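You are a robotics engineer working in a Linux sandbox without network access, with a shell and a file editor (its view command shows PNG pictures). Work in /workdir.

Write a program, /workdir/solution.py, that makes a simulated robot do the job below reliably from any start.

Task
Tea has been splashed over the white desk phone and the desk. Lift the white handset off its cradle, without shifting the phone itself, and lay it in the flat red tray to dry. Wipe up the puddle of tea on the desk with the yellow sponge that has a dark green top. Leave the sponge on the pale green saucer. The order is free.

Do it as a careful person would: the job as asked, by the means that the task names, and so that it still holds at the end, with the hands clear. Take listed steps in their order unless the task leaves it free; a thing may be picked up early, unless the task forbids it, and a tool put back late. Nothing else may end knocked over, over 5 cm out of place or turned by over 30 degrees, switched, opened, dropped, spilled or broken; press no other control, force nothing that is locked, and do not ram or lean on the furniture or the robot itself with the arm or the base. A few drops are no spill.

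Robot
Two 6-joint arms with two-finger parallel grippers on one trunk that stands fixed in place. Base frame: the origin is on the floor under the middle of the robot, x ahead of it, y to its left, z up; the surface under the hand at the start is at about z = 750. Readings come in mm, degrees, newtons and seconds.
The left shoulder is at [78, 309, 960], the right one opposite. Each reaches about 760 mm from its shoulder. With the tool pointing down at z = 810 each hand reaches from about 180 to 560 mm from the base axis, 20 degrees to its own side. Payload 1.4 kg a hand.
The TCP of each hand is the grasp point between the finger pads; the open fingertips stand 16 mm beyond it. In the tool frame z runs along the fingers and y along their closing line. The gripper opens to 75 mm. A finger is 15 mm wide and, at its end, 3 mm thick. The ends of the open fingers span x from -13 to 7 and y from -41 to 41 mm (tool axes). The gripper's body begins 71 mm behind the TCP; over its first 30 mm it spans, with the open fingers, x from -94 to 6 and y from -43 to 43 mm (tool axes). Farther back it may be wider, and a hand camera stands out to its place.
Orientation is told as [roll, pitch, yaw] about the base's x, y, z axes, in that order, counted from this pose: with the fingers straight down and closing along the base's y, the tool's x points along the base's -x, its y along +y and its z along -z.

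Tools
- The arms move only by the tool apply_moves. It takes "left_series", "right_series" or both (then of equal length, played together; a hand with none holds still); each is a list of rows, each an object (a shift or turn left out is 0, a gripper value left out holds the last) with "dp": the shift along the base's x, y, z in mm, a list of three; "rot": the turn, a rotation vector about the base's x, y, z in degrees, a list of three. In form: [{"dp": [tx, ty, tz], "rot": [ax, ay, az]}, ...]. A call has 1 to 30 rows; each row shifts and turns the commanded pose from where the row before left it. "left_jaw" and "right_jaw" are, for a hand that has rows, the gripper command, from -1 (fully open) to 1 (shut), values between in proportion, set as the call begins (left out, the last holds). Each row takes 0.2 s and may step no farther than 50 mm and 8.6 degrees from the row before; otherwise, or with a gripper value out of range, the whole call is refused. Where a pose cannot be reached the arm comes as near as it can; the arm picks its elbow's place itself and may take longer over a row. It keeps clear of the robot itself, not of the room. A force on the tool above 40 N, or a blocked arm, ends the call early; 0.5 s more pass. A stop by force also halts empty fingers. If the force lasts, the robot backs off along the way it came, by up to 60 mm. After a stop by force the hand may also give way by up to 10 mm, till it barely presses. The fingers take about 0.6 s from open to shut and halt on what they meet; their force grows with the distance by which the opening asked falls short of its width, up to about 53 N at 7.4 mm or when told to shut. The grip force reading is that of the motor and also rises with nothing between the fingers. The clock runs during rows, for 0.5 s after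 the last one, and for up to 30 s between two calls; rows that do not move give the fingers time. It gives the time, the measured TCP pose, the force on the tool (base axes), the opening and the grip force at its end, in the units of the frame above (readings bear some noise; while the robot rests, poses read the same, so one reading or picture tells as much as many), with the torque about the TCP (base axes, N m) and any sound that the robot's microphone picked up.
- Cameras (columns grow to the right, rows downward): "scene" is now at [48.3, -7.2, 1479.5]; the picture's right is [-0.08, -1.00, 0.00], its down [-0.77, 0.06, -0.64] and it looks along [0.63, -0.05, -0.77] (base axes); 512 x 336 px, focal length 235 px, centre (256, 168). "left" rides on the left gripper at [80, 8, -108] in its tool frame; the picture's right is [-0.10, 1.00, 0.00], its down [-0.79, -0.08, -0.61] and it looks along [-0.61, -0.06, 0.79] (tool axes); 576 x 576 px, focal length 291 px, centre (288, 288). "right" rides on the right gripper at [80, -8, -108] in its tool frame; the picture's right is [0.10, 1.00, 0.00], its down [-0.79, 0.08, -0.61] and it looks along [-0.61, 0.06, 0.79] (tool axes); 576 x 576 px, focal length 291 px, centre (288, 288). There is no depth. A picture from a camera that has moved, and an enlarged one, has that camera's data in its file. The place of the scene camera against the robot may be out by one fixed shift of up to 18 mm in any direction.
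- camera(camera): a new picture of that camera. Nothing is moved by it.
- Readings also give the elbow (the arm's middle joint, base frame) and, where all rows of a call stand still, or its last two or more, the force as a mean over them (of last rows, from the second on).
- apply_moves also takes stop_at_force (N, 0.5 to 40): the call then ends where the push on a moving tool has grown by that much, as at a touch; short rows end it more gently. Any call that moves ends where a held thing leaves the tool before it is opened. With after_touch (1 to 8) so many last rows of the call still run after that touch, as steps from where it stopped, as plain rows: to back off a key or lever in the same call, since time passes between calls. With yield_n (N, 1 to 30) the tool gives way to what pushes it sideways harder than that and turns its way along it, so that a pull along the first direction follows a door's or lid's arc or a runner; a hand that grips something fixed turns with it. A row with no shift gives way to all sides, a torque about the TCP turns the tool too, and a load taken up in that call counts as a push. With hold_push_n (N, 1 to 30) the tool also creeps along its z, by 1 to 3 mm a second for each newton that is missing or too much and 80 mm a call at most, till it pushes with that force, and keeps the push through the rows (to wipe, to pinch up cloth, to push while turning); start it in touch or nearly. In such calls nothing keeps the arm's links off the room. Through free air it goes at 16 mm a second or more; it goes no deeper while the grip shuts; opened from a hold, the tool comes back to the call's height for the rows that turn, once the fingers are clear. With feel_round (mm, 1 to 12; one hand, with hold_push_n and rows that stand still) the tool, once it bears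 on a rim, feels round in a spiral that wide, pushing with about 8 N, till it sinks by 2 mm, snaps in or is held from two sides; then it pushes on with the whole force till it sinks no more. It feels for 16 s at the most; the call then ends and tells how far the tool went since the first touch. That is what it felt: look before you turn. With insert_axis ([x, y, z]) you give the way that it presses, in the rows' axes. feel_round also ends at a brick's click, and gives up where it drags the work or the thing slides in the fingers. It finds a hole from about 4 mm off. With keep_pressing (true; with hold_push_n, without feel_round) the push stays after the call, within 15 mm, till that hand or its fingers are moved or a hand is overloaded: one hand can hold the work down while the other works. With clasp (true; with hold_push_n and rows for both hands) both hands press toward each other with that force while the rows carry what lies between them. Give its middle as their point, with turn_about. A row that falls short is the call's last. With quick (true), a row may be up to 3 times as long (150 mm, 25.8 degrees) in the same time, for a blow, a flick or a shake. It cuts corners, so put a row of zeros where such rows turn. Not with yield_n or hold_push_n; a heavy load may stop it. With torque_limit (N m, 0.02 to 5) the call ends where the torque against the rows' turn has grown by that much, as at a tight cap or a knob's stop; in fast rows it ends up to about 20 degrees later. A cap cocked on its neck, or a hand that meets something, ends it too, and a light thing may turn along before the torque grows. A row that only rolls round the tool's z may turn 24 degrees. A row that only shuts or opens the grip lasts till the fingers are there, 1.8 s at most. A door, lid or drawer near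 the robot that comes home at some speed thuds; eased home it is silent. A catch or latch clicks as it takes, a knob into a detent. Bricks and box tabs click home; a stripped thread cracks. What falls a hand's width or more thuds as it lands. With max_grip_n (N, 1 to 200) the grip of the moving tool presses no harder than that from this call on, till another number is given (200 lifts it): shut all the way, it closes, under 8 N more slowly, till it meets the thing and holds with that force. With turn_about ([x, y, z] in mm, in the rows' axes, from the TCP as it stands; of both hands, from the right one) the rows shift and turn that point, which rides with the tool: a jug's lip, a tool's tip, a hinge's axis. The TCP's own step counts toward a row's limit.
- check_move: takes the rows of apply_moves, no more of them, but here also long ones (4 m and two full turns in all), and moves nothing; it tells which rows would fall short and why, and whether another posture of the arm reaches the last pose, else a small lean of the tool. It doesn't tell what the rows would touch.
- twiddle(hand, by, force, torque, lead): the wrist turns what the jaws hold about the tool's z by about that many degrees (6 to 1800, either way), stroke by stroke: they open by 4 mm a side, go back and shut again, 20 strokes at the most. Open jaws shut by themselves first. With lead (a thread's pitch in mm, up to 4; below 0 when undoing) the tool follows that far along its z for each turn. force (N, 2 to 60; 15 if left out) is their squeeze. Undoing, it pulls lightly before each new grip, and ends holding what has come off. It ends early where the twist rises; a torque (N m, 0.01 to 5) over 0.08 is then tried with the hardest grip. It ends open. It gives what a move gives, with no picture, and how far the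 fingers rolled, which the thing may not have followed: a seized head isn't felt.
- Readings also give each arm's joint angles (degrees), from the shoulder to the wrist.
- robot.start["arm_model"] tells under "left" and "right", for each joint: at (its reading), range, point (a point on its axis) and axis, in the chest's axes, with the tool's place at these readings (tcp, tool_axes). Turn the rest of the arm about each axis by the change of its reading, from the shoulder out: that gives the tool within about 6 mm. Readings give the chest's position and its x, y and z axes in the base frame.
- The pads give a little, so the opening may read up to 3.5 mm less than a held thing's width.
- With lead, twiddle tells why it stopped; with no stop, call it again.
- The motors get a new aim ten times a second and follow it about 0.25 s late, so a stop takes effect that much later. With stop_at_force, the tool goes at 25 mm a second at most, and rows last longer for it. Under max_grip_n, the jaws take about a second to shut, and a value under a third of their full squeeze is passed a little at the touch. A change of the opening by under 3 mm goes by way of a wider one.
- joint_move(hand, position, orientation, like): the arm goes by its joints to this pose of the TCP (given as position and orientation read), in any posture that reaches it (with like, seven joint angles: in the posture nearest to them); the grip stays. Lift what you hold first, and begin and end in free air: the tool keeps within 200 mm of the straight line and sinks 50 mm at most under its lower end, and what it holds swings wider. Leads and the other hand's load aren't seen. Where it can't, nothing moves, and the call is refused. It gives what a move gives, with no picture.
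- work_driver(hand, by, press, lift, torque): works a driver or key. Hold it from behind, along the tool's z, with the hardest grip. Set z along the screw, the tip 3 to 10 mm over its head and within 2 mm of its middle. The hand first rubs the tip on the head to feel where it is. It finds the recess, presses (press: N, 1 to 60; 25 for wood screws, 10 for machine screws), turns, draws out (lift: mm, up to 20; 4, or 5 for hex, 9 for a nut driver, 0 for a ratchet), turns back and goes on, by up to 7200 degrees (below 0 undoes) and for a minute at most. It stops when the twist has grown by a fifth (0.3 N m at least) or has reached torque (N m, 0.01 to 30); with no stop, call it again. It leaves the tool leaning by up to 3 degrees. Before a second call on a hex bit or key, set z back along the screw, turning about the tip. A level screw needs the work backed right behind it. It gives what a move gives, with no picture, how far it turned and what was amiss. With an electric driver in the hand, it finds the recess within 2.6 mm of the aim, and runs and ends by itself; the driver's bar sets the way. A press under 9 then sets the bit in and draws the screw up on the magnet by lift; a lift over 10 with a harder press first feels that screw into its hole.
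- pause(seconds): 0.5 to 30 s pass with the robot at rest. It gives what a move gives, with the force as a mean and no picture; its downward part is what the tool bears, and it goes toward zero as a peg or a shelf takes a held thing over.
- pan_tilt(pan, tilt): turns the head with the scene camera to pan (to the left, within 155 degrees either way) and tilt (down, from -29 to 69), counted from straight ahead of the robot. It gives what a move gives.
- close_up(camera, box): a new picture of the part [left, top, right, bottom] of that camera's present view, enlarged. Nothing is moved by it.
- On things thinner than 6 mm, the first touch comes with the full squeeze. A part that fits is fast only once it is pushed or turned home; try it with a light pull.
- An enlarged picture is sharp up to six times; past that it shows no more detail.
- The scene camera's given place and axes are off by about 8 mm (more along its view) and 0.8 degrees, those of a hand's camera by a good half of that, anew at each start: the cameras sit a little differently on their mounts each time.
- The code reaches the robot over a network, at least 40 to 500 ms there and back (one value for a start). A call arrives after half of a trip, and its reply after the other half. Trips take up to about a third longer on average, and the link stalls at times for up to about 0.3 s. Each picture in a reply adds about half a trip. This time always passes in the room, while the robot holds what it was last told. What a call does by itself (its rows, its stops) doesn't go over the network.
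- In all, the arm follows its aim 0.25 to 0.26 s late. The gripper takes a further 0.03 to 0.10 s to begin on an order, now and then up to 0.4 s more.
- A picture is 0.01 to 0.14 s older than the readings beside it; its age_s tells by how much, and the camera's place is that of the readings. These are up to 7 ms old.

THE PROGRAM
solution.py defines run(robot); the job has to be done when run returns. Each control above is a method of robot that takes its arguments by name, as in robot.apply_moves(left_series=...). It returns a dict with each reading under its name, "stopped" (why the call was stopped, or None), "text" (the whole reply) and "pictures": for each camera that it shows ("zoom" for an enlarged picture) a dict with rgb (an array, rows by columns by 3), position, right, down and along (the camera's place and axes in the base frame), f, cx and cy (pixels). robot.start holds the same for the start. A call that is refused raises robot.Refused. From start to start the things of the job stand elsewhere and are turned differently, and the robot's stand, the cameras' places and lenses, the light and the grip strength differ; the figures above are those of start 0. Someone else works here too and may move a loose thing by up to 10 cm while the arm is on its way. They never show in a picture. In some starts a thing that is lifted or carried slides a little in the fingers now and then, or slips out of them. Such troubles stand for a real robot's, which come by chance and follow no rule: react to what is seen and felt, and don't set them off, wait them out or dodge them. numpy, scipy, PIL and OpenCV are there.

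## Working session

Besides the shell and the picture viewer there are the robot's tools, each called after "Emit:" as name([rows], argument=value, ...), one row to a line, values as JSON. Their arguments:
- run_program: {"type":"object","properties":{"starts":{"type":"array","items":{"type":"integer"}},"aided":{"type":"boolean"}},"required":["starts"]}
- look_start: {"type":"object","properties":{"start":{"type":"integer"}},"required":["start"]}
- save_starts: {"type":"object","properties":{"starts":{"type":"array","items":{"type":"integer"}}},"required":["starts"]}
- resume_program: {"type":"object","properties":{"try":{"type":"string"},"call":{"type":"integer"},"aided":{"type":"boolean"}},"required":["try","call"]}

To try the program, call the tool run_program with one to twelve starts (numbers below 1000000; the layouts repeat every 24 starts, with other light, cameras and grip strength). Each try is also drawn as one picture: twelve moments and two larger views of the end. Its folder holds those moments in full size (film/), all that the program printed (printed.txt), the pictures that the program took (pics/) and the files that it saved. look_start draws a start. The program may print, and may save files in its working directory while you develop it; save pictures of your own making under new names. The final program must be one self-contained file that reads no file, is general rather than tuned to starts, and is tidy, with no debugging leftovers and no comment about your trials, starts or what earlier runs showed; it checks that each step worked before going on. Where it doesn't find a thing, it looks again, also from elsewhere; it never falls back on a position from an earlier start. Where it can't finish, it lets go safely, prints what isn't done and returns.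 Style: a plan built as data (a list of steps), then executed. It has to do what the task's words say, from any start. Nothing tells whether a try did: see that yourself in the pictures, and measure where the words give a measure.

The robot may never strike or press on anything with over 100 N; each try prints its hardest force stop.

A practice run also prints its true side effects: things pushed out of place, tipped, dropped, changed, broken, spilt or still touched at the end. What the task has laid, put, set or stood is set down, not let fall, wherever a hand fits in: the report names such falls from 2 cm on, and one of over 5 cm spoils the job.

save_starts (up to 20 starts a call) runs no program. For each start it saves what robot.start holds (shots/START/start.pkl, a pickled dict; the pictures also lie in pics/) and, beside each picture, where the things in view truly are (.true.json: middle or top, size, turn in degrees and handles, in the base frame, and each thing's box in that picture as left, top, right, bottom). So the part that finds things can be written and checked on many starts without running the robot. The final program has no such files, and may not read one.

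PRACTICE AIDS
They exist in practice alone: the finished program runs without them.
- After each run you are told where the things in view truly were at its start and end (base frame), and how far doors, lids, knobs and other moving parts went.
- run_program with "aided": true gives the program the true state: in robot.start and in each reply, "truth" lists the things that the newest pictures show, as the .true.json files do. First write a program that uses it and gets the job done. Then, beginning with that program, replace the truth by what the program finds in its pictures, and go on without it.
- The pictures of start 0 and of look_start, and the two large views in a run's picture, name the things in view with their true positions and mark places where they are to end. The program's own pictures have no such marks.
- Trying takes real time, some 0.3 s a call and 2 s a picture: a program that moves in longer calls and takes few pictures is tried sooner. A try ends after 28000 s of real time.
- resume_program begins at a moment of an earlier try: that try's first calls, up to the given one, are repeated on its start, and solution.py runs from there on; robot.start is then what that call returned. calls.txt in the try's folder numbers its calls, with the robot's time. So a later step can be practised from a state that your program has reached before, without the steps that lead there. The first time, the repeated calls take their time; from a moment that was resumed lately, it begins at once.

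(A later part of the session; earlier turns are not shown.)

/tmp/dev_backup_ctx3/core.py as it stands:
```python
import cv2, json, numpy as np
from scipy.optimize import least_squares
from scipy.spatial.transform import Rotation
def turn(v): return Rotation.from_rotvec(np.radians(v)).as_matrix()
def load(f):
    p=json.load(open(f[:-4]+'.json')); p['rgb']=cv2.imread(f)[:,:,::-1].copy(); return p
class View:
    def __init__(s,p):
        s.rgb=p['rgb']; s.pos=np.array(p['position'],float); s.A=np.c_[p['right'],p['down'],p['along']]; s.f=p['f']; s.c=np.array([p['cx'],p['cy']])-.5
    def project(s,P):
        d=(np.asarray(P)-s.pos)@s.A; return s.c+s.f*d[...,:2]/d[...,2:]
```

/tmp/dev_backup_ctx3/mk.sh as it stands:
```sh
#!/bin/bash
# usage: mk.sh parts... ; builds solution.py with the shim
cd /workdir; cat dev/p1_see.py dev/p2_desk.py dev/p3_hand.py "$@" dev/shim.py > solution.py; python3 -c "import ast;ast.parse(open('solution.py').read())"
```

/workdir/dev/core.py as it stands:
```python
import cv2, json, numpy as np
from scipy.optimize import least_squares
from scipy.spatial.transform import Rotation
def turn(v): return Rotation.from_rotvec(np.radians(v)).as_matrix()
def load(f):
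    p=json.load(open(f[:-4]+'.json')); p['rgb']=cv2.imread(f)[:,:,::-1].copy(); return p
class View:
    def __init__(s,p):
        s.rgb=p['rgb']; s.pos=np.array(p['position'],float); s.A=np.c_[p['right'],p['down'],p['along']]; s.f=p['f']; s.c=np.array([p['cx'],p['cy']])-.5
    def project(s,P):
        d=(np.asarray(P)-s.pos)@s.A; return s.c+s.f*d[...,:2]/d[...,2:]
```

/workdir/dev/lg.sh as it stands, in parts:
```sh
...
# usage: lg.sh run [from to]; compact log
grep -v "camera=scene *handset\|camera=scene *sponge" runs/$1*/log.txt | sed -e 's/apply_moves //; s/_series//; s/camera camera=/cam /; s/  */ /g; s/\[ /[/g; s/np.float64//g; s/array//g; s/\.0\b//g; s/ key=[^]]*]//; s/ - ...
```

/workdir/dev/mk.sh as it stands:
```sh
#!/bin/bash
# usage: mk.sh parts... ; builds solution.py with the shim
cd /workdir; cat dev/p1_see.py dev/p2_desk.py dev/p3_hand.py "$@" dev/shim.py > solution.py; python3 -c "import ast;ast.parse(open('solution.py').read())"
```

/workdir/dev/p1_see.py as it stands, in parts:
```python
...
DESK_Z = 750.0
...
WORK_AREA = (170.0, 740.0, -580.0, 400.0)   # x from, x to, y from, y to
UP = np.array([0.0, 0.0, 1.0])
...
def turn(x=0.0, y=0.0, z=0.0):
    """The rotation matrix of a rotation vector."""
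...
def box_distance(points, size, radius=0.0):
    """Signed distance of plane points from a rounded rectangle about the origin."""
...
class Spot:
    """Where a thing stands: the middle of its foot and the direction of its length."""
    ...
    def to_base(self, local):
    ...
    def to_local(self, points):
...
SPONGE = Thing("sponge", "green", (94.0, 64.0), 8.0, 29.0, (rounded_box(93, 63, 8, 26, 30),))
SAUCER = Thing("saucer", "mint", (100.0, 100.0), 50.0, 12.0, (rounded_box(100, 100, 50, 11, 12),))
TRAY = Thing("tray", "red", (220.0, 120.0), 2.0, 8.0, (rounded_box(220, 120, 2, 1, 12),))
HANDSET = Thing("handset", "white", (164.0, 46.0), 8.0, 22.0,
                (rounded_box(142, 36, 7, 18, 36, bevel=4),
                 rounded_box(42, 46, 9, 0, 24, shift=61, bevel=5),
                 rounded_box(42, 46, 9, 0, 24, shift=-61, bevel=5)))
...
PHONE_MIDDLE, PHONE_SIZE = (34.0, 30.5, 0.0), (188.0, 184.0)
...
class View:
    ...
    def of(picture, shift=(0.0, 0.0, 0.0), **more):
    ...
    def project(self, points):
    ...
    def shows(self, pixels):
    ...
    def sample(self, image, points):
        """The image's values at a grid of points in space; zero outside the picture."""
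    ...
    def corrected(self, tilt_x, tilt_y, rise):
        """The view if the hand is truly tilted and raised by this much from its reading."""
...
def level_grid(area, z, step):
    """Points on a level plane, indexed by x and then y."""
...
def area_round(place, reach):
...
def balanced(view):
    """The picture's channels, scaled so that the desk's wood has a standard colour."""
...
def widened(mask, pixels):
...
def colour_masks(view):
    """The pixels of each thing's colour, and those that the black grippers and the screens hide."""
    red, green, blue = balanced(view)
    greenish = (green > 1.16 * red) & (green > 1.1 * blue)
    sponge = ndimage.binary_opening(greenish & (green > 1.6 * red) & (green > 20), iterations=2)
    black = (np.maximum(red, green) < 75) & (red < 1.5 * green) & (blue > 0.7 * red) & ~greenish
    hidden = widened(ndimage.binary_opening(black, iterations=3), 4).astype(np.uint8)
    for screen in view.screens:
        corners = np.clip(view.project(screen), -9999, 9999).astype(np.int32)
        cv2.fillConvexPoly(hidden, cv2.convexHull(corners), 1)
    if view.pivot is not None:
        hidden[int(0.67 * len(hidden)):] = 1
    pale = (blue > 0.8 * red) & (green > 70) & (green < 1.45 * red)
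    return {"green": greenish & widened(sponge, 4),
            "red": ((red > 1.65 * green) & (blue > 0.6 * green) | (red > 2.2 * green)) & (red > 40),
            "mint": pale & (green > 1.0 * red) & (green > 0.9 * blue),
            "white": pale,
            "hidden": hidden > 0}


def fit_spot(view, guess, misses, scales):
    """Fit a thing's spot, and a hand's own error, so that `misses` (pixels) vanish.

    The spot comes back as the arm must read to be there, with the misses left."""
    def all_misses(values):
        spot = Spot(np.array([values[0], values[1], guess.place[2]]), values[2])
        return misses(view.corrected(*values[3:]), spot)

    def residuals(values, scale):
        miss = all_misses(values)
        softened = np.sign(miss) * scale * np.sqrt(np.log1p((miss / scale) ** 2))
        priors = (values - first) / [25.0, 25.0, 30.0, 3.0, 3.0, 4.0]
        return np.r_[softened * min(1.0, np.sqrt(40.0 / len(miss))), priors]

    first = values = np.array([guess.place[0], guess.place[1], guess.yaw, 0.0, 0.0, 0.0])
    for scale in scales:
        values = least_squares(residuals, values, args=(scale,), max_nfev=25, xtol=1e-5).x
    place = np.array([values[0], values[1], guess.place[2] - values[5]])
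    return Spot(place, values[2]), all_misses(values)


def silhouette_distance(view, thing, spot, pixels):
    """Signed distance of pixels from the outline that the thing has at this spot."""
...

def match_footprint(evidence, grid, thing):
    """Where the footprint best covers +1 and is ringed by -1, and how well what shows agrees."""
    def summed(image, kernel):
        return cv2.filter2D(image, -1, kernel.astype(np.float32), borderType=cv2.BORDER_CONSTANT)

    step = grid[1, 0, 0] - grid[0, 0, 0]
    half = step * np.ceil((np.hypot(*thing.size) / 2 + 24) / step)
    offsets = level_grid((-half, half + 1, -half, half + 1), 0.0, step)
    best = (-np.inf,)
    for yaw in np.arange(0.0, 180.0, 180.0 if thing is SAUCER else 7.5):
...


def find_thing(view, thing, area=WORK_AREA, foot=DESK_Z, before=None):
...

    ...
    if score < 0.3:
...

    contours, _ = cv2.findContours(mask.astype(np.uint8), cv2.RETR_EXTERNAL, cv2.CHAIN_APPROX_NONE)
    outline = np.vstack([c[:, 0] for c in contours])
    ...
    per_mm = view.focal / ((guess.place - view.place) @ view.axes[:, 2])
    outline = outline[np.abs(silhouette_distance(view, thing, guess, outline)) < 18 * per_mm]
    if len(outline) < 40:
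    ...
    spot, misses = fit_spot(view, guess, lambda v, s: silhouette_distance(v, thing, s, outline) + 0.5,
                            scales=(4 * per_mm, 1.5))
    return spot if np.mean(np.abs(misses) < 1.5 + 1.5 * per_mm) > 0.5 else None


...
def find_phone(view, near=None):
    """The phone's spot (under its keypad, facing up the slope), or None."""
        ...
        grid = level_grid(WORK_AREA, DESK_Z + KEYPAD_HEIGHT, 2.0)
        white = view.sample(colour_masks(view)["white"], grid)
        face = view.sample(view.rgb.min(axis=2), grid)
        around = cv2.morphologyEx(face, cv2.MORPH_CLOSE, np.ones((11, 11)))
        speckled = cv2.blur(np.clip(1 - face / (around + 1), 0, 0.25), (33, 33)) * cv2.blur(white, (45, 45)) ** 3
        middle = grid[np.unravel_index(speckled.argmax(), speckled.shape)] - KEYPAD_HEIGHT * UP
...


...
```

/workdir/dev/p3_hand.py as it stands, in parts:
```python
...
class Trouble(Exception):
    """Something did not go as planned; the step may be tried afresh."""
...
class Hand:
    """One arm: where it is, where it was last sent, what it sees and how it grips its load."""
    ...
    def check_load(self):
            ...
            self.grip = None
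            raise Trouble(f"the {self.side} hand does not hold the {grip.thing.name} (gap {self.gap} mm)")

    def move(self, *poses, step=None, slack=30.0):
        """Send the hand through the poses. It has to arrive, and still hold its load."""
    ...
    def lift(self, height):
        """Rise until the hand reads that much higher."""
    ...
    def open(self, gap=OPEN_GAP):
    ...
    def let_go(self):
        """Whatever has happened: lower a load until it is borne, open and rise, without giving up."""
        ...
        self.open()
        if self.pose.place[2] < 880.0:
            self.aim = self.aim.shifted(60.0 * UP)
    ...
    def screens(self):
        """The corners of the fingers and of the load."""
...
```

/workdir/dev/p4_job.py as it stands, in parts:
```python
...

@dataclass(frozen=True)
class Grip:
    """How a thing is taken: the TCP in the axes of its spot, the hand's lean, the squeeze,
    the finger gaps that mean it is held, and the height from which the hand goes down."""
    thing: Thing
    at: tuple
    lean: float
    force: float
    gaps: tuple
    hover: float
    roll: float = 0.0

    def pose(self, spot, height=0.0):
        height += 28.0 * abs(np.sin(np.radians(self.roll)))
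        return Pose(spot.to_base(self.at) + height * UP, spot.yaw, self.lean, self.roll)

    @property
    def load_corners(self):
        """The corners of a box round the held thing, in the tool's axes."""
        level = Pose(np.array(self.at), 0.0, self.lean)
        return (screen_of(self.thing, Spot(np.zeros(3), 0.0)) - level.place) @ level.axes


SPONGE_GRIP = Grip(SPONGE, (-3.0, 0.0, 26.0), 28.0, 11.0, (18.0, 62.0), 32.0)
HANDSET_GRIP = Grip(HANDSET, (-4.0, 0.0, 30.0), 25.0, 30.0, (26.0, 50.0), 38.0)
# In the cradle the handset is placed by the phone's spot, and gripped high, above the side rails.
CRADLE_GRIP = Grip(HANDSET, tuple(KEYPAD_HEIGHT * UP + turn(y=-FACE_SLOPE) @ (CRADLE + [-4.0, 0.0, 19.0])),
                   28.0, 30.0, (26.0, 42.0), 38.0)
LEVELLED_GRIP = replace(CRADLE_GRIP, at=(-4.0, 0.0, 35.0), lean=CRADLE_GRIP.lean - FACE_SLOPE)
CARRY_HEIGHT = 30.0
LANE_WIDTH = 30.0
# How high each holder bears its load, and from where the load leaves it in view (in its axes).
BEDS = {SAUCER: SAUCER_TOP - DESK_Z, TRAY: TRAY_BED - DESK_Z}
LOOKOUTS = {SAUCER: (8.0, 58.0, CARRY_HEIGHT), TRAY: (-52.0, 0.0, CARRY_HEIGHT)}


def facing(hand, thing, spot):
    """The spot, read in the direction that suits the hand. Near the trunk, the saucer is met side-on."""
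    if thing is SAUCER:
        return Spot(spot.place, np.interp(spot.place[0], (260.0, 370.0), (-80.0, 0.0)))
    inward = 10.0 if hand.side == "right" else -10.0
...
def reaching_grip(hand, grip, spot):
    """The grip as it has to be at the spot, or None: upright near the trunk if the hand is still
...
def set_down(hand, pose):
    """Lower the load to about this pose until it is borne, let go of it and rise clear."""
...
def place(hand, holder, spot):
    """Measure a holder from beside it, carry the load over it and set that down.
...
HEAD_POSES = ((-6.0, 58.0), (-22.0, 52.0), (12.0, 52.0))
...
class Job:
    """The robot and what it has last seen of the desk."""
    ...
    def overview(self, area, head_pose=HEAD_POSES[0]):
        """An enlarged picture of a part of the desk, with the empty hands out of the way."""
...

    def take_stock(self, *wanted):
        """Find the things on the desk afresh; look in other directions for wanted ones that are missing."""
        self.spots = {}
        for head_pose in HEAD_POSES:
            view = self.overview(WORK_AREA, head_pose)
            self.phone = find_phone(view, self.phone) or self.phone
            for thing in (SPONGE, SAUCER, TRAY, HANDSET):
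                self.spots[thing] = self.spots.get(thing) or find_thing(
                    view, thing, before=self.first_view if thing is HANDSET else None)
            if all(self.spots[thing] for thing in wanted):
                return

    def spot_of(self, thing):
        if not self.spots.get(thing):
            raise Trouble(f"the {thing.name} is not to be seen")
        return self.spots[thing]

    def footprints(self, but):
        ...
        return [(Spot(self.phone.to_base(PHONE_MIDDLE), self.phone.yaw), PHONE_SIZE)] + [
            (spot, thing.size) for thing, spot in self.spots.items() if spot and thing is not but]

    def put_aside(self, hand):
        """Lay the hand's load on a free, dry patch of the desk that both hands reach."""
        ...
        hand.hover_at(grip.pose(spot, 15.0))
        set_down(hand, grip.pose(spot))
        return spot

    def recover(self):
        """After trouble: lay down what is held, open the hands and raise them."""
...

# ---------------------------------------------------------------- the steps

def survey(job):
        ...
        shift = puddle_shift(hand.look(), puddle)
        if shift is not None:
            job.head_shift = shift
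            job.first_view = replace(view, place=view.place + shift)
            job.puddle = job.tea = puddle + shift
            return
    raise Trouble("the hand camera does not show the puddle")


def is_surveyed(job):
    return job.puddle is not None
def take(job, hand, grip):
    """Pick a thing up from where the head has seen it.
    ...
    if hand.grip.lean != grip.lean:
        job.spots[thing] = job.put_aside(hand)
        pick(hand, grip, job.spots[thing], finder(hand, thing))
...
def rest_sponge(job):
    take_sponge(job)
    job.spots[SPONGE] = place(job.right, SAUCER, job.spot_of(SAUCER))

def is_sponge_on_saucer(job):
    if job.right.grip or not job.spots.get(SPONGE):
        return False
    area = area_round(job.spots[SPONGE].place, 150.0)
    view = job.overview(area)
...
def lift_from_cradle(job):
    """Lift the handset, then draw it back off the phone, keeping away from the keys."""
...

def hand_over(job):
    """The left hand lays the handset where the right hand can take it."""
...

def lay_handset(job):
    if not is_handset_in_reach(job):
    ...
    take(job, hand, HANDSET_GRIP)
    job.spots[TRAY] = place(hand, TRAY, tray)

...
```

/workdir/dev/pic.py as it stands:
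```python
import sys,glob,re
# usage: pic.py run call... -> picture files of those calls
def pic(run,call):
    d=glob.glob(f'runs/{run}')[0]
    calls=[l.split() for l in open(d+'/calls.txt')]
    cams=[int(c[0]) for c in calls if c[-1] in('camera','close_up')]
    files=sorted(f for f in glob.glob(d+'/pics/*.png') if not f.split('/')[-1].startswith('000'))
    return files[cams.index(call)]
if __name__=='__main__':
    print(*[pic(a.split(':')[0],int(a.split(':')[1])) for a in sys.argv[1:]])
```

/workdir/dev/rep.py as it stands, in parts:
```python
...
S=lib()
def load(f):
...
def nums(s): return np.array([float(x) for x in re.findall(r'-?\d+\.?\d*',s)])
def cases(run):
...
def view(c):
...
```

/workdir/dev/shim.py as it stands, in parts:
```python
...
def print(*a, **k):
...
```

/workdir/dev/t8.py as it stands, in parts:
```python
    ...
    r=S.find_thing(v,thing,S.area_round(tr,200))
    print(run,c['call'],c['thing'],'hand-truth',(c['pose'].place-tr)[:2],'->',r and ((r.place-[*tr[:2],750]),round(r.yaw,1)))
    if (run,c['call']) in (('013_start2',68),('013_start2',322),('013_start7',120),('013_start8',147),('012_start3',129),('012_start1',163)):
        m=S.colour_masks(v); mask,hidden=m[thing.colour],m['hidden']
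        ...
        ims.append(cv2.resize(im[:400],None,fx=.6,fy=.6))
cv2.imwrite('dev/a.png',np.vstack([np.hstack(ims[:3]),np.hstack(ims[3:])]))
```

```bash
cd /workdir; cat > dev/t8b.py <<'E'
from rep import *
import types
np.set_printoptions(precision=1,suppress=True)
ims=[]
for run,call in (('013_start2',68),('013_start2',322),('013_start2',367),('013_start7',120),('012_start2',224),('012_start3',126)):
    c=[c for c in cases(run) if c['call']==call][0]
    thing=S.SAUCER if c['thing']=='saucer' else S.TRAY
    grip=S.SPONGE_GRIP if thing is S.SAUCER else S.HANDSET_GRIP
    v=S.replace(view(c),screens=S.Hand.screens(types.SimpleNamespace(gap=c['gap'],grip=grip,pose=c['pose'])))
    m=S.colour_masks(v); mask,hidden=m[thing.colour],m['hidden']
    tr=c['truth'][c['thing']][0]
    grid=S.level_grid(S.area_round(tr,200),750+thing.level,4.0)
    g,sc=S.match_footprint(v.sample(np.where(mask,1.,hidden-1.),grid),grid,thing); print(run,call,tr,g.place,g.yaw,sc)
    im=v.rgb.copy(); im[mask]=im[mask]*.3+[0,180,0]; im[hidden]=im[hidden]*.5+[0,0,100]
    im=np.clip(im,0,255).astype(np.uint8)[:,:,::-1].copy()
    for p in v.project(S.Spot(np.r_[tr[:2],750],90).to_base(thing.solids[0])): cv2.circle(im,tuple(np.clip(p,-99,999).astype(int).tolist()),2,(0,0,255),-1)
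    ims.append(cv2.resize(im[:400],None,fx=.66,fy=.66))
cv2.imwrite('dev/a.png',np.vstack([np.hstack(ims[:3]),np.hstack(ims[3:])]))
E
python3 dev/t8b.py
```

```text
013_start2 68 [ 393. -300.  756.] [ 405. -308.  750.] 0.0 0.90647376
013_start2 322 [600. -70. 756.] [620. -70. 750.] 37.5 0.24648243
013_start2 367 [600. -70. 756.] [620. -70. 750.] 37.5 0.25949422
013_start7 120 [ 600. -120.  756.] [ 600. -128.  750.] 90.0 0.8856954
012_start2 224 [600. -70. 756.] [616.   6. 750.] 30.0 0.33042133
012_start3 126 [ 600. -120.  756.] [612. -88. 750.] 82.5 0.6095645
```

View /workdir/dev/a.png

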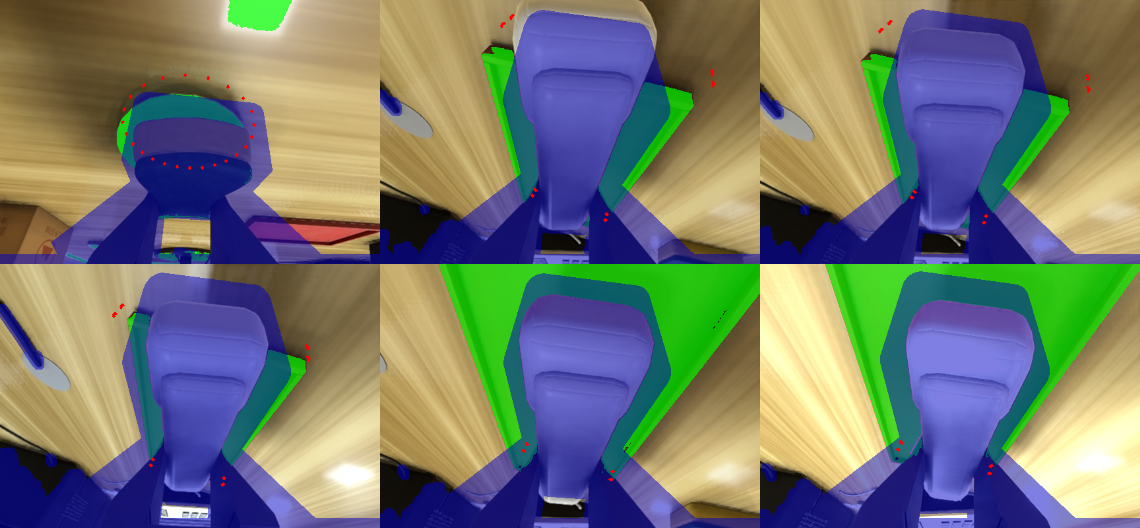

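```bash
cd /workdir; python3 - <<'E'
def sub(s,a,b):
    assert s.count(a)==1,(s.count(a),a); return s.replace(a,b)
def cut(s,a,b,new):
    i=s.index(a); j=s.index(b,i); return s[:i]+new+s[j:]
p='dev/p1_see.py'; s=open(p).read()
s=cut(s,'def match_footprint','    contours, _ =','''def match_footprint(layers, grid, thing):
    """Where, in which layer of evidence, the footprint best covers +1 and is ringed by -1.

    Gives the spot, the layer, and how well what shows there agrees."""
    def summed(image, kernel):
        return cv2.filter2D(image, -1, kernel.astype(np.float32), borderType=cv2.BORDER_CONSTANT)

    step = grid[1, 0, 0] - grid[0, 0, 0]
    half = step * np.ceil((np.hypot(*thing.size) / 2 + 24) / step)
    offsets = level_grid((-half, half + 1, -half, half + 1), 0.0, step)
    best = (-np.inf,)
    for yaw in np.arange(0.0, 180.0, 180.0 if thing is SAUCER else 7.5):
        distance = box_distance(offsets @ turn(z=yaw), thing.size, thing.radius)
        inside, ring = distance < 0, (distance > 6) & (distance < 24)
        kernels = [inside / inside.sum(), -1.0 * ring / ring.sum()]
        scores = np.array([summed(evidence, sum(kernels)) for evidence in layers])
        if scores.max() > best[0]:
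            best = (scores.max(), np.unravel_index(scores.argmax(), scores.shape), yaw, kernels)
    _, (layer, row, column), yaw, kernels = best
    agreement = min(summed(layers[layer], kernel)[row, column]
                    / max(summed(np.abs(layers[layer]), np.abs(kernel))[row, column], 0.2) for kernel in kernels)
    return Spot(grid[row, column] - thing.level * UP, yaw), layer, agreement


def find_thing(view, thing, area=WORK_AREA, foot=DESK_Z, before=None):
    """The spot of a thing that stands at height `foot` in the area, or None.

    What had the thing's colour in the view `before` is taken to be something else."""
    masks = colour_masks(view)
    mask, hidden = masks[thing.colour], masks["hidden"]
    grid = level_grid(area, foot + thing.level, 4.0)
    rises = (0.0,) if view.pivot is None else (0.0, -12.0, 12.0)
    layers = np.array([view.corrected(0, 0, rise).sample(np.where(mask, 1.0, hidden - 1.0), grid) for rise in rises])
    if before is not None:
        layers[:, before.sample(widened(colour_masks(before)[thing.colour], 2), grid) > 0] = 0.0
    guess, layer, agreement = match_footprint(layers, grid, thing)
    if agreement < 0.3:
        return None

''')
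s=sub(s,'''silhouette_distance(view, thing, guess, outline)) < 18 * per_mm]''','''silhouette_distance(view.corrected(0, 0, rises[layer]), thing, guess, outline))
                      < 18 * per_mm]''')
s=sub(s,'''scales=(4 * per_mm, 1.5))''','''scales=(4 * per_mm, 1.5), rise=rises[layer])''')
s=sub(s,'def fit_spot(view, guess, misses, scales):','def fit_spot(view, guess, misses, scales, rise=0.0):')
s=sub(s,'''    first = values = np.array([guess.place[0], guess.place[1], guess.yaw, 0.0, 0.0, 0.0])
''','''    first = np.array([guess.place[0], guess.place[1], guess.yaw, 0.0, 0.0, 0.0])
    values = np.r_[first[:5], rise]
''')
open(p,'w').write(s)
E
sed -i '/cv2.imwrite/d' dev/t8.py; python3 dev/t8.py | sed 's/array//; s/np.float64//; s/_start/s/; s/hand-truth//' | grep "tray\|None"
```

```text
011s0 120 tray  [-5.3  7.2] -> (([ 8.6, 22.9,  8.1]), (91.9))
011s0 123 tray  [7.8 6.2] -> (([11.2, 26.1,  7.9]), (92.0))
012s1 160 tray  [ 2.5 -3.4] -> (([-0.1, 12. , -2.7]), (93.5))
012s1 163 tray  [ 2.3 -9.1] -> (([ 0.1,  4. , -2.6]), (93.4))
012s1 216 tray  [-2.6 -7.2] -> (([ 0.7,  4. , -3. ]), (93.5))
012s2 118 saucer  [-9.7  4.3] -> None
012s2 224 tray  [-5.7  3.1] -> (([ 3.5, 19.5, 15.8]), (90.2))
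012s2 227 tray  [6.7 7.8] -> (([ 5.9, 27.9, 15.2]), (90.6))
012s3 126 tray  [-5.6 10.1] -> (([ 3.9, 23.3,  8.5]), (89.9))
012s3 129 tray  [7.9 2. ] -> (([ 7.5, 22.3,  7.7]), (90.1))
012s3 173 tray  [-6.2  8.8] -> (([ 3.8, 22.6,  9.1]), (89.9))
012s4 121 tray  [-11.7  -6.9] -> (([-5.1,  8.3, -8.6]), (88.6))
012s4 124 tray  [ -4.  -12.2] -> (([-6.5,  6.6, -8.2]), (88.3))
012s4 127 tray  [-1.6 -4.6] -> (([-7.7, 16.1, -8. ]), (88.6))
013s2 322 tray  [ -2.9 -46.7] -> (([ 1.5,  8.2, 14.1]), (90.0))
013s2 367 tray  [ -4.1 -48.9] -> (([ 0.9,  9.1, 14.1]), (90.1))
013s2 406 tray  [ -4.8 -48. ] -> (([ 1.5,  8.3, 14.4]), (90.1))
013s3 129 tray  [ -2.6 -43.2] -> (([-0.5,  1.6,  7.3]), (89.8))
013s3 132 tray  [ 4.  -1.3] -> (([ 5.9, 16. ,  7.6]), (90.2))
013s6 54 saucer  [-4.5  0.6] -> None
013s7 54 saucer  [-3.8  0.2] -> None
013s7 120 tray  [ -4.8 -58.3] -> (([ 1.1, -8.1, -4.2]), (86.2))
013s7 163 tray  [ -6.9 -59.8] -> (([ 0.8, -8. , -4.7]), (86.3))
013s7 223 tray  [ -7.4 -55.9] -> (([-0.9,  6.5, -5.2]), (86.5))
013s8 147 tray  [ -3. -59.] -> (([-0.4, -6.5,  2.4]), (88.7))
013s8 207 tray  [ -2.5 -62. ] -> (([-0.2, -6.2,  2.7]), (88.8))
013s8 255 tray  [ -4.  -60.2] -> (([-0.2, -6.2,  2.5]), (88.8))
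```

```bash
cd /workdir; grep -n "find_thing handset\|close_up" runs/013_start5/log.txt | tail -22 | cut -c1-130 | head -12; python3 dev/m.py dev/a.png 1 900 $(ls runs/013_start5/pics/*zoom.png | tail -3 | head -1)
```

```text
331:      find_thing handset (array([317.9, 101.1, 750. ]), np.float64(171.7))
337:      find_thing handset (array([316.9,  85. , 744.6]), np.float64(0.6))
342:      find_thing handset (array([301.1,   0.2, 750.1]), np.float64(-3.9))
347:      find_thing handset (array([293.6,   2. , 740.7]), np.float64(173.5))
352:      find_thing handset (array([294.5,   4.8, 739.3]), np.float64(173.5))
357:      find_thing handset (array([301.9,   4.6, 740.6]), np.float64(174.6))
362:      find_thing handset (array([295.8,   3.5, 742.2]), np.float64(173.8))
367:      find_thing handset (array([293. ,   4.2, 740.1]), np.float64(173.5))
375:246 close_up camera=scene box=[228, 99, 362, 208] handset=[286.0, 17.0, 768.0] y-96.0 t0 sponge=[290.0, -131.0, 766.0] top782.
376:      find_thing handset None
378:248 close_up camera=scene box=[67, 91, 475, 298] handset=[286.0, 17.0, 768.0] y-96.0 t0 sponge=[290.0, -131.0, 766.0] top782.0
383:      find_thing handset None
```

View /workdir/dev/a.png

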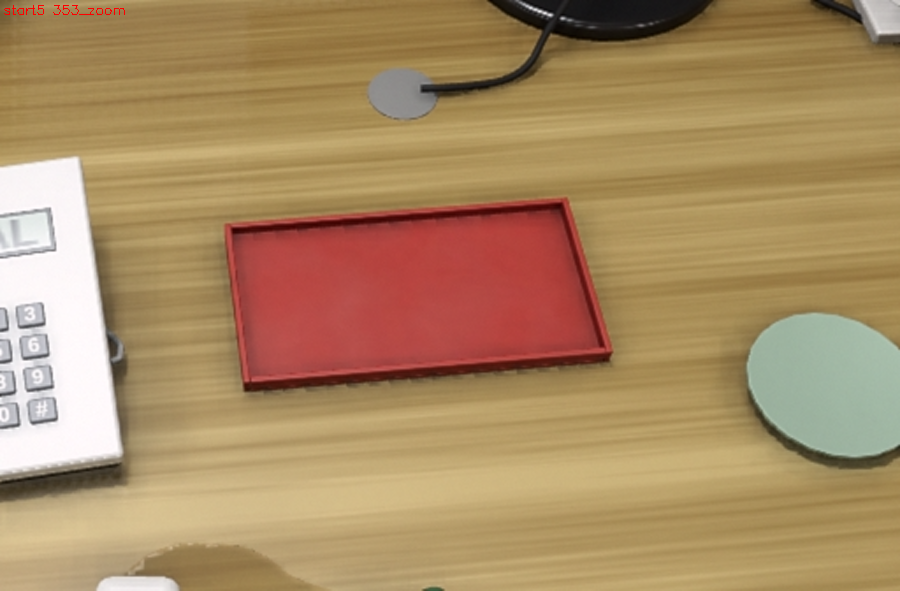

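```bash
cd /workdir; cat > dev/t10.py <<'E'
from rep import *
import core
f=pic('013_start5',248); v=S.View.of(core.load(f)); b=S.View.of(core.load(pic('013_start5',5)))
def ov(v):
    m=S.colour_masks(v); im=v.rgb.copy(); im[m['white']]=im[m['white']]*.4+[0,150,0]; im[m['hidden']]=im[m['hidden']]*.5+[0,0,100]
    return np.clip(im,0,255).astype(np.uint8)[:,:,::-1]
print(v.rgb.shape, S.find_thing(v,S.HANDSET,before=b), S.find_thing(v,S.HANDSET,S.area_round([300,0],150)))
im=np.vstack([ov(v),ov(b)]); cv2.imwrite('dev/a.png',cv2.resize(im,None,fx=800/im.shape[1],fy=800/im.shape[1],interpolation=cv2.INTER_AREA))
E
python3 dev/t10.py
```

```text
(336, 512, 3) None None
```

View /workdir/dev/a.png

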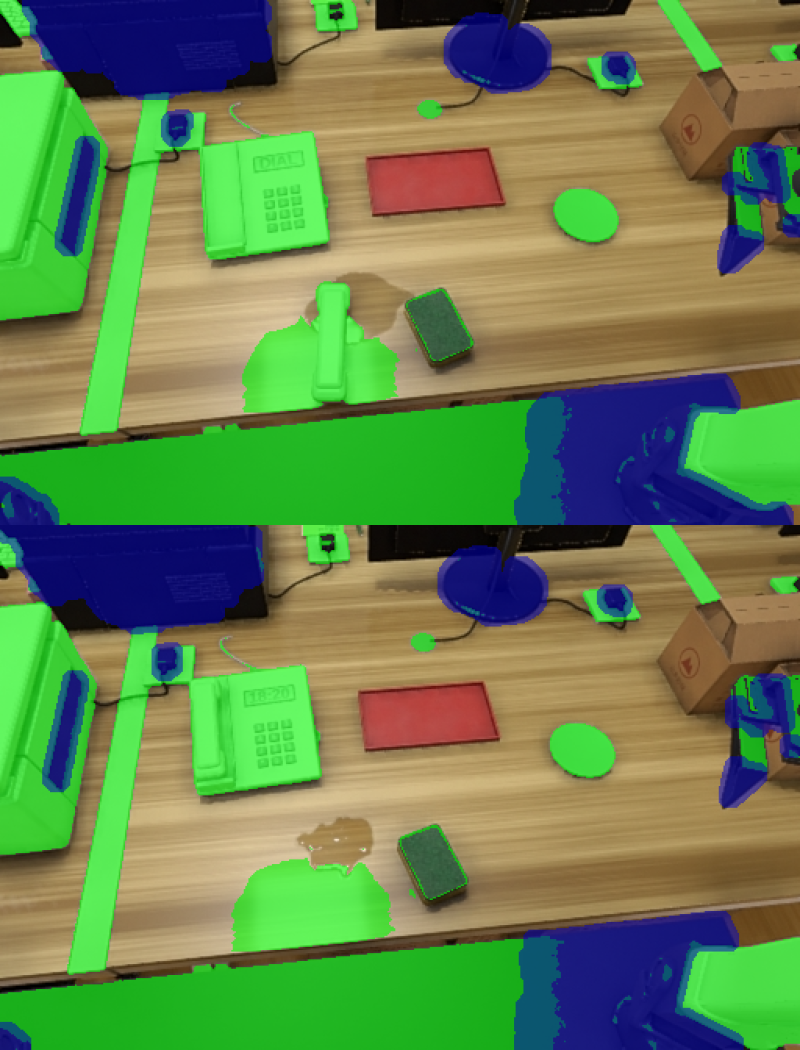

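```bash
cd /workdir; grep -B1 "tea_left\|find_puddle" runs/013_start5/log.txt | grep -o "^[0-9]* close_up\|[0-9]* pts.*" | tr '\n' ' '; echo; grep -w "5\|10\|22\|34\|46\|58\|70" runs/013_start5/calls.txt | head -8 | tr '\n' ';'; echo; cat > dev/t11.py <<'E'
from rep import *
import core
np.set_printoptions(precision=2,suppress=True,linewidth=200)
# sheen: highest blue/red on the bare desk
o=[]
for s in range(24):
    v=S.View.of(core.load(f'shots/{s}/pics/000_scene.png')); R,G,B=S.balanced(v)
    g=S.level_grid((260,400,-30,220),750,4.); r=v.sample(B/R,g); gg=v.sample(G,g)
    o.append(np.percentile(r[gg>150],97) if (gg>150).any() else 0)
print(np.array(o))
for run in sorted(glob.glob('runs/01[123]*')):
    run=run[5:]; out=[]
    for l in open(f'runs/{run}/log.txt'):
        m=re.match(r'(\d+) close_up.*handset=(\[.*?\]) y(-?[\d.]+)',l)
        if m and nums(m[2])[2]<780 and len(out)<3:
            v=S.View.of(core.load(pic(run,int(m[1])))); R,G,B=S.balanced(v)
            c=nums(m[2]); g=S.level_grid(S.area_round(c,110),780,2.)
            if not v.shows(v.project(c)): continue
            r=v.sample(B/R,g); w=(r>0.8)&(v.sample(G,g)>150)
            out.append(np.percentile(r[w],[10,25,50,75,90]))
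    print(run,*out)
E
python3 dev/t11.py
```

```text
1315 pts [327.4  -3.6 750. ] 10 close_up 1451 pts [340.7 -15.2 750. ] 25 close_up 1451 pts [340.7 -15.2 750. ] 42 close_up 1452 pts [340.7 -15.2 750. ] 57 close_up 1449 pts [340.7 -15.3 750. ] 74 close_up 1449 pts [340.7 -15.3 750. ] 89 close_up 1451 pts [340.7 -15.3 750. ] 
5 6.5 s close_up;7 14.5 s camera;10 19.4 s close_up;13 23.5 s check_move;22 34.8 s apply_moves;26 39.5 s camera;29 45.5 s apply_moves;34 50.4 s apply_moves;
[0.97 1.17 1.11 1.18 1.   0.97 1.25 1.02 1.   1.16 0.97 1.21 1.16 1.15 1.03 1.02 1.06 1.01 1.18 1.15 1.02 1.   1.08 1.06]
011_start0 [0.83 0.9  0.98 1.04 1.05] [0.83 0.9  0.98 1.04 1.05] [0.92 1.   1.03 1.03 1.04]
012_start1 [0.83 0.91 1.01 1.05 1.06] [0.82 0.9  1.01 1.05 1.06] [0.93 1.01 1.03 1.05 1.05]
012_start2 [0.83 0.9  0.98 1.07 1.08] [0.83 0.9  0.98 1.07 1.08] [0.97 1.02 1.06 1.07 1.07]
012_start3 [0.82 0.88 0.97 0.98 1.  ] [0.82 0.88 0.97 0.98 1.  ] [0.82 0.89 0.97 0.99 1.  ]
012_start4 [0.82 0.9  1.   1.07 1.09] [0.82 0.89 1.   1.07 1.09] [0.95 1.02 1.06 1.06 1.07]
013_start2 [0.83 0.91 0.99 1.07 1.09] [0.83 0.91 0.99 1.07 1.09] [0.83 0.89 0.98 1.07 1.09]
013_start3 [0.82 0.88 0.97 0.98 1.  ] [0.82 0.88 0.97 0.98 1.  ] [0.93 0.98 0.99 0.99 0.99]
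013_start5 [0.83 0.92 0.99 1.04 1.06] [0.84 0.93 0.99 1.04 1.06] [0.83 0.9  0.98 1.03 1.06]
013_start6 [0.82 0.88 1.01 1.09 1.1 ] [0.82 0.89 1.01 1.09 1.1 ] [0.82 0.89 1.01 1.09 1.1 ]
013_start7 [0.82 0.89 0.97 1.01 1.02] [0.82 0.89 0.97 1.01 1.02] [0.82 0.89 0.96 1.01 1.02]
013_start8 [0.82 0.9  0.98 1.05 1.06] [0.82 0.89 0.98 1.06 1.06] [0.83 0.9  0.98 1.05 1.06]
```

```bash
cd /workdir; cat > dev/t12.py <<'E'
from rep import *
import core
np.set_printoptions(precision=2,suppress=True,linewidth=220)
v=S.View.of(core.load(pic('013_start5',248))); R,G,B=S.balanced(v)
for x in (225,260,300):
    g=S.level_grid((x,x+1,-90,130),770,8.); print((100*v.sample(B/R,g)[0]).astype(int)); print(v.sample(B,g)[0].astype(int))
ims=[]
for run in sorted(glob.glob('runs/01[123]*')):
    v=S.View.of(core.load(pic(run[5:],5))); R,G,B=S.balanced(v)
    g=S.level_grid((255,420,-100,200),750,2.); r=v.sample(B/R,g); b=v.sample(B,g)
    print(run,np.percentile(r,99).round(2),np.percentile(b,99).round(),'raw',v.sample(v.rgb[...,2],g).max())
E
python3 dev/t12.py
```

```text
[ 77  77  78  79  80  81  84  90  95  98 100 100 102 105 106 106 106 103 101 100  99  99  98  98  96  93  87  83]
[146 156 162 168 176 184 195 220 255 273 278 261 215 272 328 326 311 262 287 287 287 285 284 281 271 249 213 191]
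[ 76  76  76  76  78  78  81  86  89  92  95  96 101 106 106 106 104  99  98  97  96  96  95  95  93  90  84  81]
[136 151 159 165 174 182 194 215 235 250 234 222 224 327 330 331 290 283 283 284 285 285 284 280 272 251 218 198]
[ 80  70  69  59  57  57  57  58  59  60  69  90 105 105 106 105  95  78  78  80  79  78  78  78  77  77  76  75]
[ 76 145 147 110 109 111 111 111 113 109 107 139 297 327 328 318 258 167 182 205 208 210 209 207 205 202 199 197]
runs/011_start0 0.99 297.0 raw 246.0
runs/012_start1 0.99 299.0 raw 248.27832
runs/012_start2 1.01 306.0 raw 229.4375
runs/012_start3 1.28 282.0 raw 241.0
runs/012_start4 1.05 289.0 raw 242.93262
runs/013_start2 1.01 306.0 raw 229.4375
runs/013_start3 1.28 281.0 raw 240.88086
runs/013_start5 0.98 285.0 raw 236.125
runs/013_start6 1.27 307.0 raw 251.46875
runs/013_start7 0.97 296.0 raw 244.90625
runs/013_start8 0.98 304.0 raw 245.67578
```

```bash
cd /workdir; cat > dev/ed.py <<'E'
def sub(s,a,b):
    assert s.count(a)==1,(s.count(a),a); return s.replace(a,b)
def cut(s,a,b,new):
    i=s.index(a); j=s.index(b,i) if b else len(s); return s[:i]+new+s[j:]
class F:
    def __init__(s,p): s.p='/workdir/dev/'+p+'.py'; s.s=open(s.p).read()
    def sub(s,a,b): s.s=sub(s.s,a,b); s.w()
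    def cut(s,a,b,n): s.s=cut(s.s,a,b,n); s.w()
    def w(s): open(s.p,'w').write(s.s)
E
cat > /tmp/e.py <<'E'
import sys; sys.path.insert(0,'/workdir/dev')
from ed import *
f=F('p1_see')
f.sub('''    return {"green": greenish''','''    white = pale
    if view.pivot is None:      # from above, the desk's sheen is pale too, but broader than the handset
        size = int(80.0 * view.focal / (view.place[2] - DESK_Z))
        white = pale & (cv2.morphologyEx(blue.astype(np.float32), cv2.MORPH_TOPHAT, np.ones((size, size))) > 25.0)
    return {"green": greenish''')
f.sub('''"white": pale,''','''"pale": pale,
            "white": white,''')
f.sub('''white = view.sample(colour_masks(view)["white"], grid)''','''pale = view.sample(colour_masks(view)["pale"], grid)''')
f.sub('cv2.blur(white, (45, 45))','cv2.blur(pale, (45, 45))')

f=F('p3_hand')
f.sub('''@dataclass(frozen=True)
class Pose:''','''class Loss(Trouble):
    """The fingers are empty; the thing should lie about where the hand is."""

    def __init__(self, hand, thing):
        super().__init__(f"the {hand.side} hand does not hold the {thing.name}")
        self.thing, self.spot = thing, Spot(np.r_[hand.pose.place[:2], DESK_Z], hand.pose.yaw)


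@dataclass(frozen=True)
class Pose:''')
f.sub('''raise Trouble(f"the {self.side} hand does not hold the {grip.thing.name} (gap {self.gap} mm)")''','raise Loss(self, grip.thing)')
f.sub('self.pose.place[2] < 880.0','self.pose.place[2] < DESK_Z + 130.0')

f=F('p4_job')
f.sub('< 25.0:\n            break','< 35.0:\n            break')
f.cut('    def take_stock(','    def spot_of','''    def take_stock(self, *wanted):
        """Find the things on the desk afresh; look in other directions for wanted ones that are missing.

        A thing that does not show keeps its last known spot, where a hand will look for it."""
        found = {}
        for head_pose in HEAD_POSES:
            view = self.overview(WORK_AREA, head_pose)
            self.phone = find_phone(view, self.phone) or self.phone
            for thing in (SPONGE, SAUCER, TRAY, HANDSET):
                spot = found.get(thing) or find_thing(view, thing, before=self.first_view if thing is HANDSET else None)
                if spot:
                    found[thing] = self.spots[thing] = spot
            if all(thing in found for thing in wanted):
                return

''')
f.sub('        if not self.spots.get(thing):\n            raise','        if thing not in self.spots:\n            raise')
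f.sub('if spot and thing is not but]','if thing is not but]')
f.sub('''        set_down(hand, grip.pose(spot))
        return spot
''','''        set_down(hand, grip.pose(spot))
        self.spots[grip.thing] = spot
''')
f.sub('job.spots[thing] = job.put_aside(hand)','job.put_aside(hand)')
f.cut('    def recover(','# ---------------------------------------------------------------- the steps','''    def note_trouble(self, trouble):
        print(f"Trouble: {trouble}")
        if isinstance(trouble, Loss):
            self.spots[trouble.thing] = trouble.spot

    def recover(self):
        """After trouble: lay down what is held, open the hands and raise them."""
        for hand in (self.left, self.right):
            try:
                if hand.grip:
                    hand.lift(10.0)
                    self.put_aside(hand)
            except Trouble as trouble:
                self.note_trouble(trouble)
            hand.let_go()


''')
f.cut('''        if shift is not None:
            job.head_shift''','def is_surveyed','''        if shift is not None:
            job.head_shift = shift
            break
    job.first_view = replace(view, place=view.place + job.head_shift)
    job.puddle = job.tea = puddle + job.head_shift


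''')
f.sub('''    if job.right.grip or not job.spots.get(SPONGE):
        return False
    area = area_round(job.spots[SPONGE].place, 150.0)''','''    if job.right.grip:
        return False
    area = area_round(job.spot_of(SAUCER).place, 150.0)''')
f.sub('job.spots[SPONGE] = place(job.right','job.spots[SPONGE] = job.spots[SAUCER] = place(job.right')
f.cut('def hand_over(job):','def lay_handset','''def is_handset_on_phone(job):
    spot = job.spots.get(HANDSET)
    return spot is None or box_distance(job.phone.to_local(spot.place) - PHONE_MIDDLE, PHONE_SIZE) < 10.0


def hand_over(job):
    """The left hand lays the handset where the right hand can take it."""
    hand = job.left
    hand.move(Pose(np.array([300.0, CRADLE_GRIP.pose(job.phone).place[1], 960.0]), job.phone.yaw, 10.0))
    if is_handset_on_phone(job):
        lift_from_cradle(job)
    else:
        take(job, hand, HANDSET_GRIP)
    job.put_aside(hand)


def is_handset_in_reach(job):
    job.take_stock(TRAY)
    return not is_handset_on_phone(job) and bool(
        reaching_grip(job.right, HANDSET_GRIP, facing(job.right, HANDSET, job.spots[HANDSET])))


''')
f.sub('job.spots[TRAY] = place(hand, TRAY, tray)','job.spots[HANDSET] = job.spots[TRAY] = place(hand, TRAY, tray)')
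f.cut('@dataclass(frozen=True)\nclass Step',None,'''@dataclass(frozen=True)
class Step:
    goal: str
    act: Callable
    is_done: Callable
    tries: int
    vital: bool = False     # without it, the later steps cannot be tried


PLAN = [
    Step("find the phone and the puddle", survey, is_surveyed, 2, vital=True),
    Step("wipe up the tea", wipe, is_dry, 4),
    Step("leave the sponge on the saucer", rest_sponge, is_sponge_on_saucer, 3),
    Step("lift the handset off its cradle", hand_over, is_handset_in_reach, 3),
    Step("lay the handset in the tray", lay_handset, is_handset_in_tray, 3),
]


def carry_out(job, step):
    """Act until the step's check holds; tells whether it came to that."""
    for tries_left in range(step.tries, -1, -1):
        try:
            if step.is_done(job):
                return True
            if tries_left:
                step.act(job)
        except (Trouble, job.robot.Refused) as trouble:
            job.note_trouble(trouble)
            job.recover()
    return False


def undone_steps(job):
    """Carry out the plan; gives the steps that are not done."""
    undone = []
    for number, step in enumerate(PLAN):
        if not carry_out(job, step):
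            if step.vital:
                return PLAN[number:]
            undone.append(step)
    return undone


def run(robot):
    job = Job(robot)
    undone_steps(job)
    undone = undone_steps(job)      # the second pass checks that all still holds, and mends what does not
    if undone:
        job.recover()
    for step in undone:
        print("Not done:", step.goal)
''')
E
python3 /tmp/e.py && python3 dev/t10.py && bash dev/mk.sh dev/p4_job.py
```

```text
(336, 512, 3) None None
```

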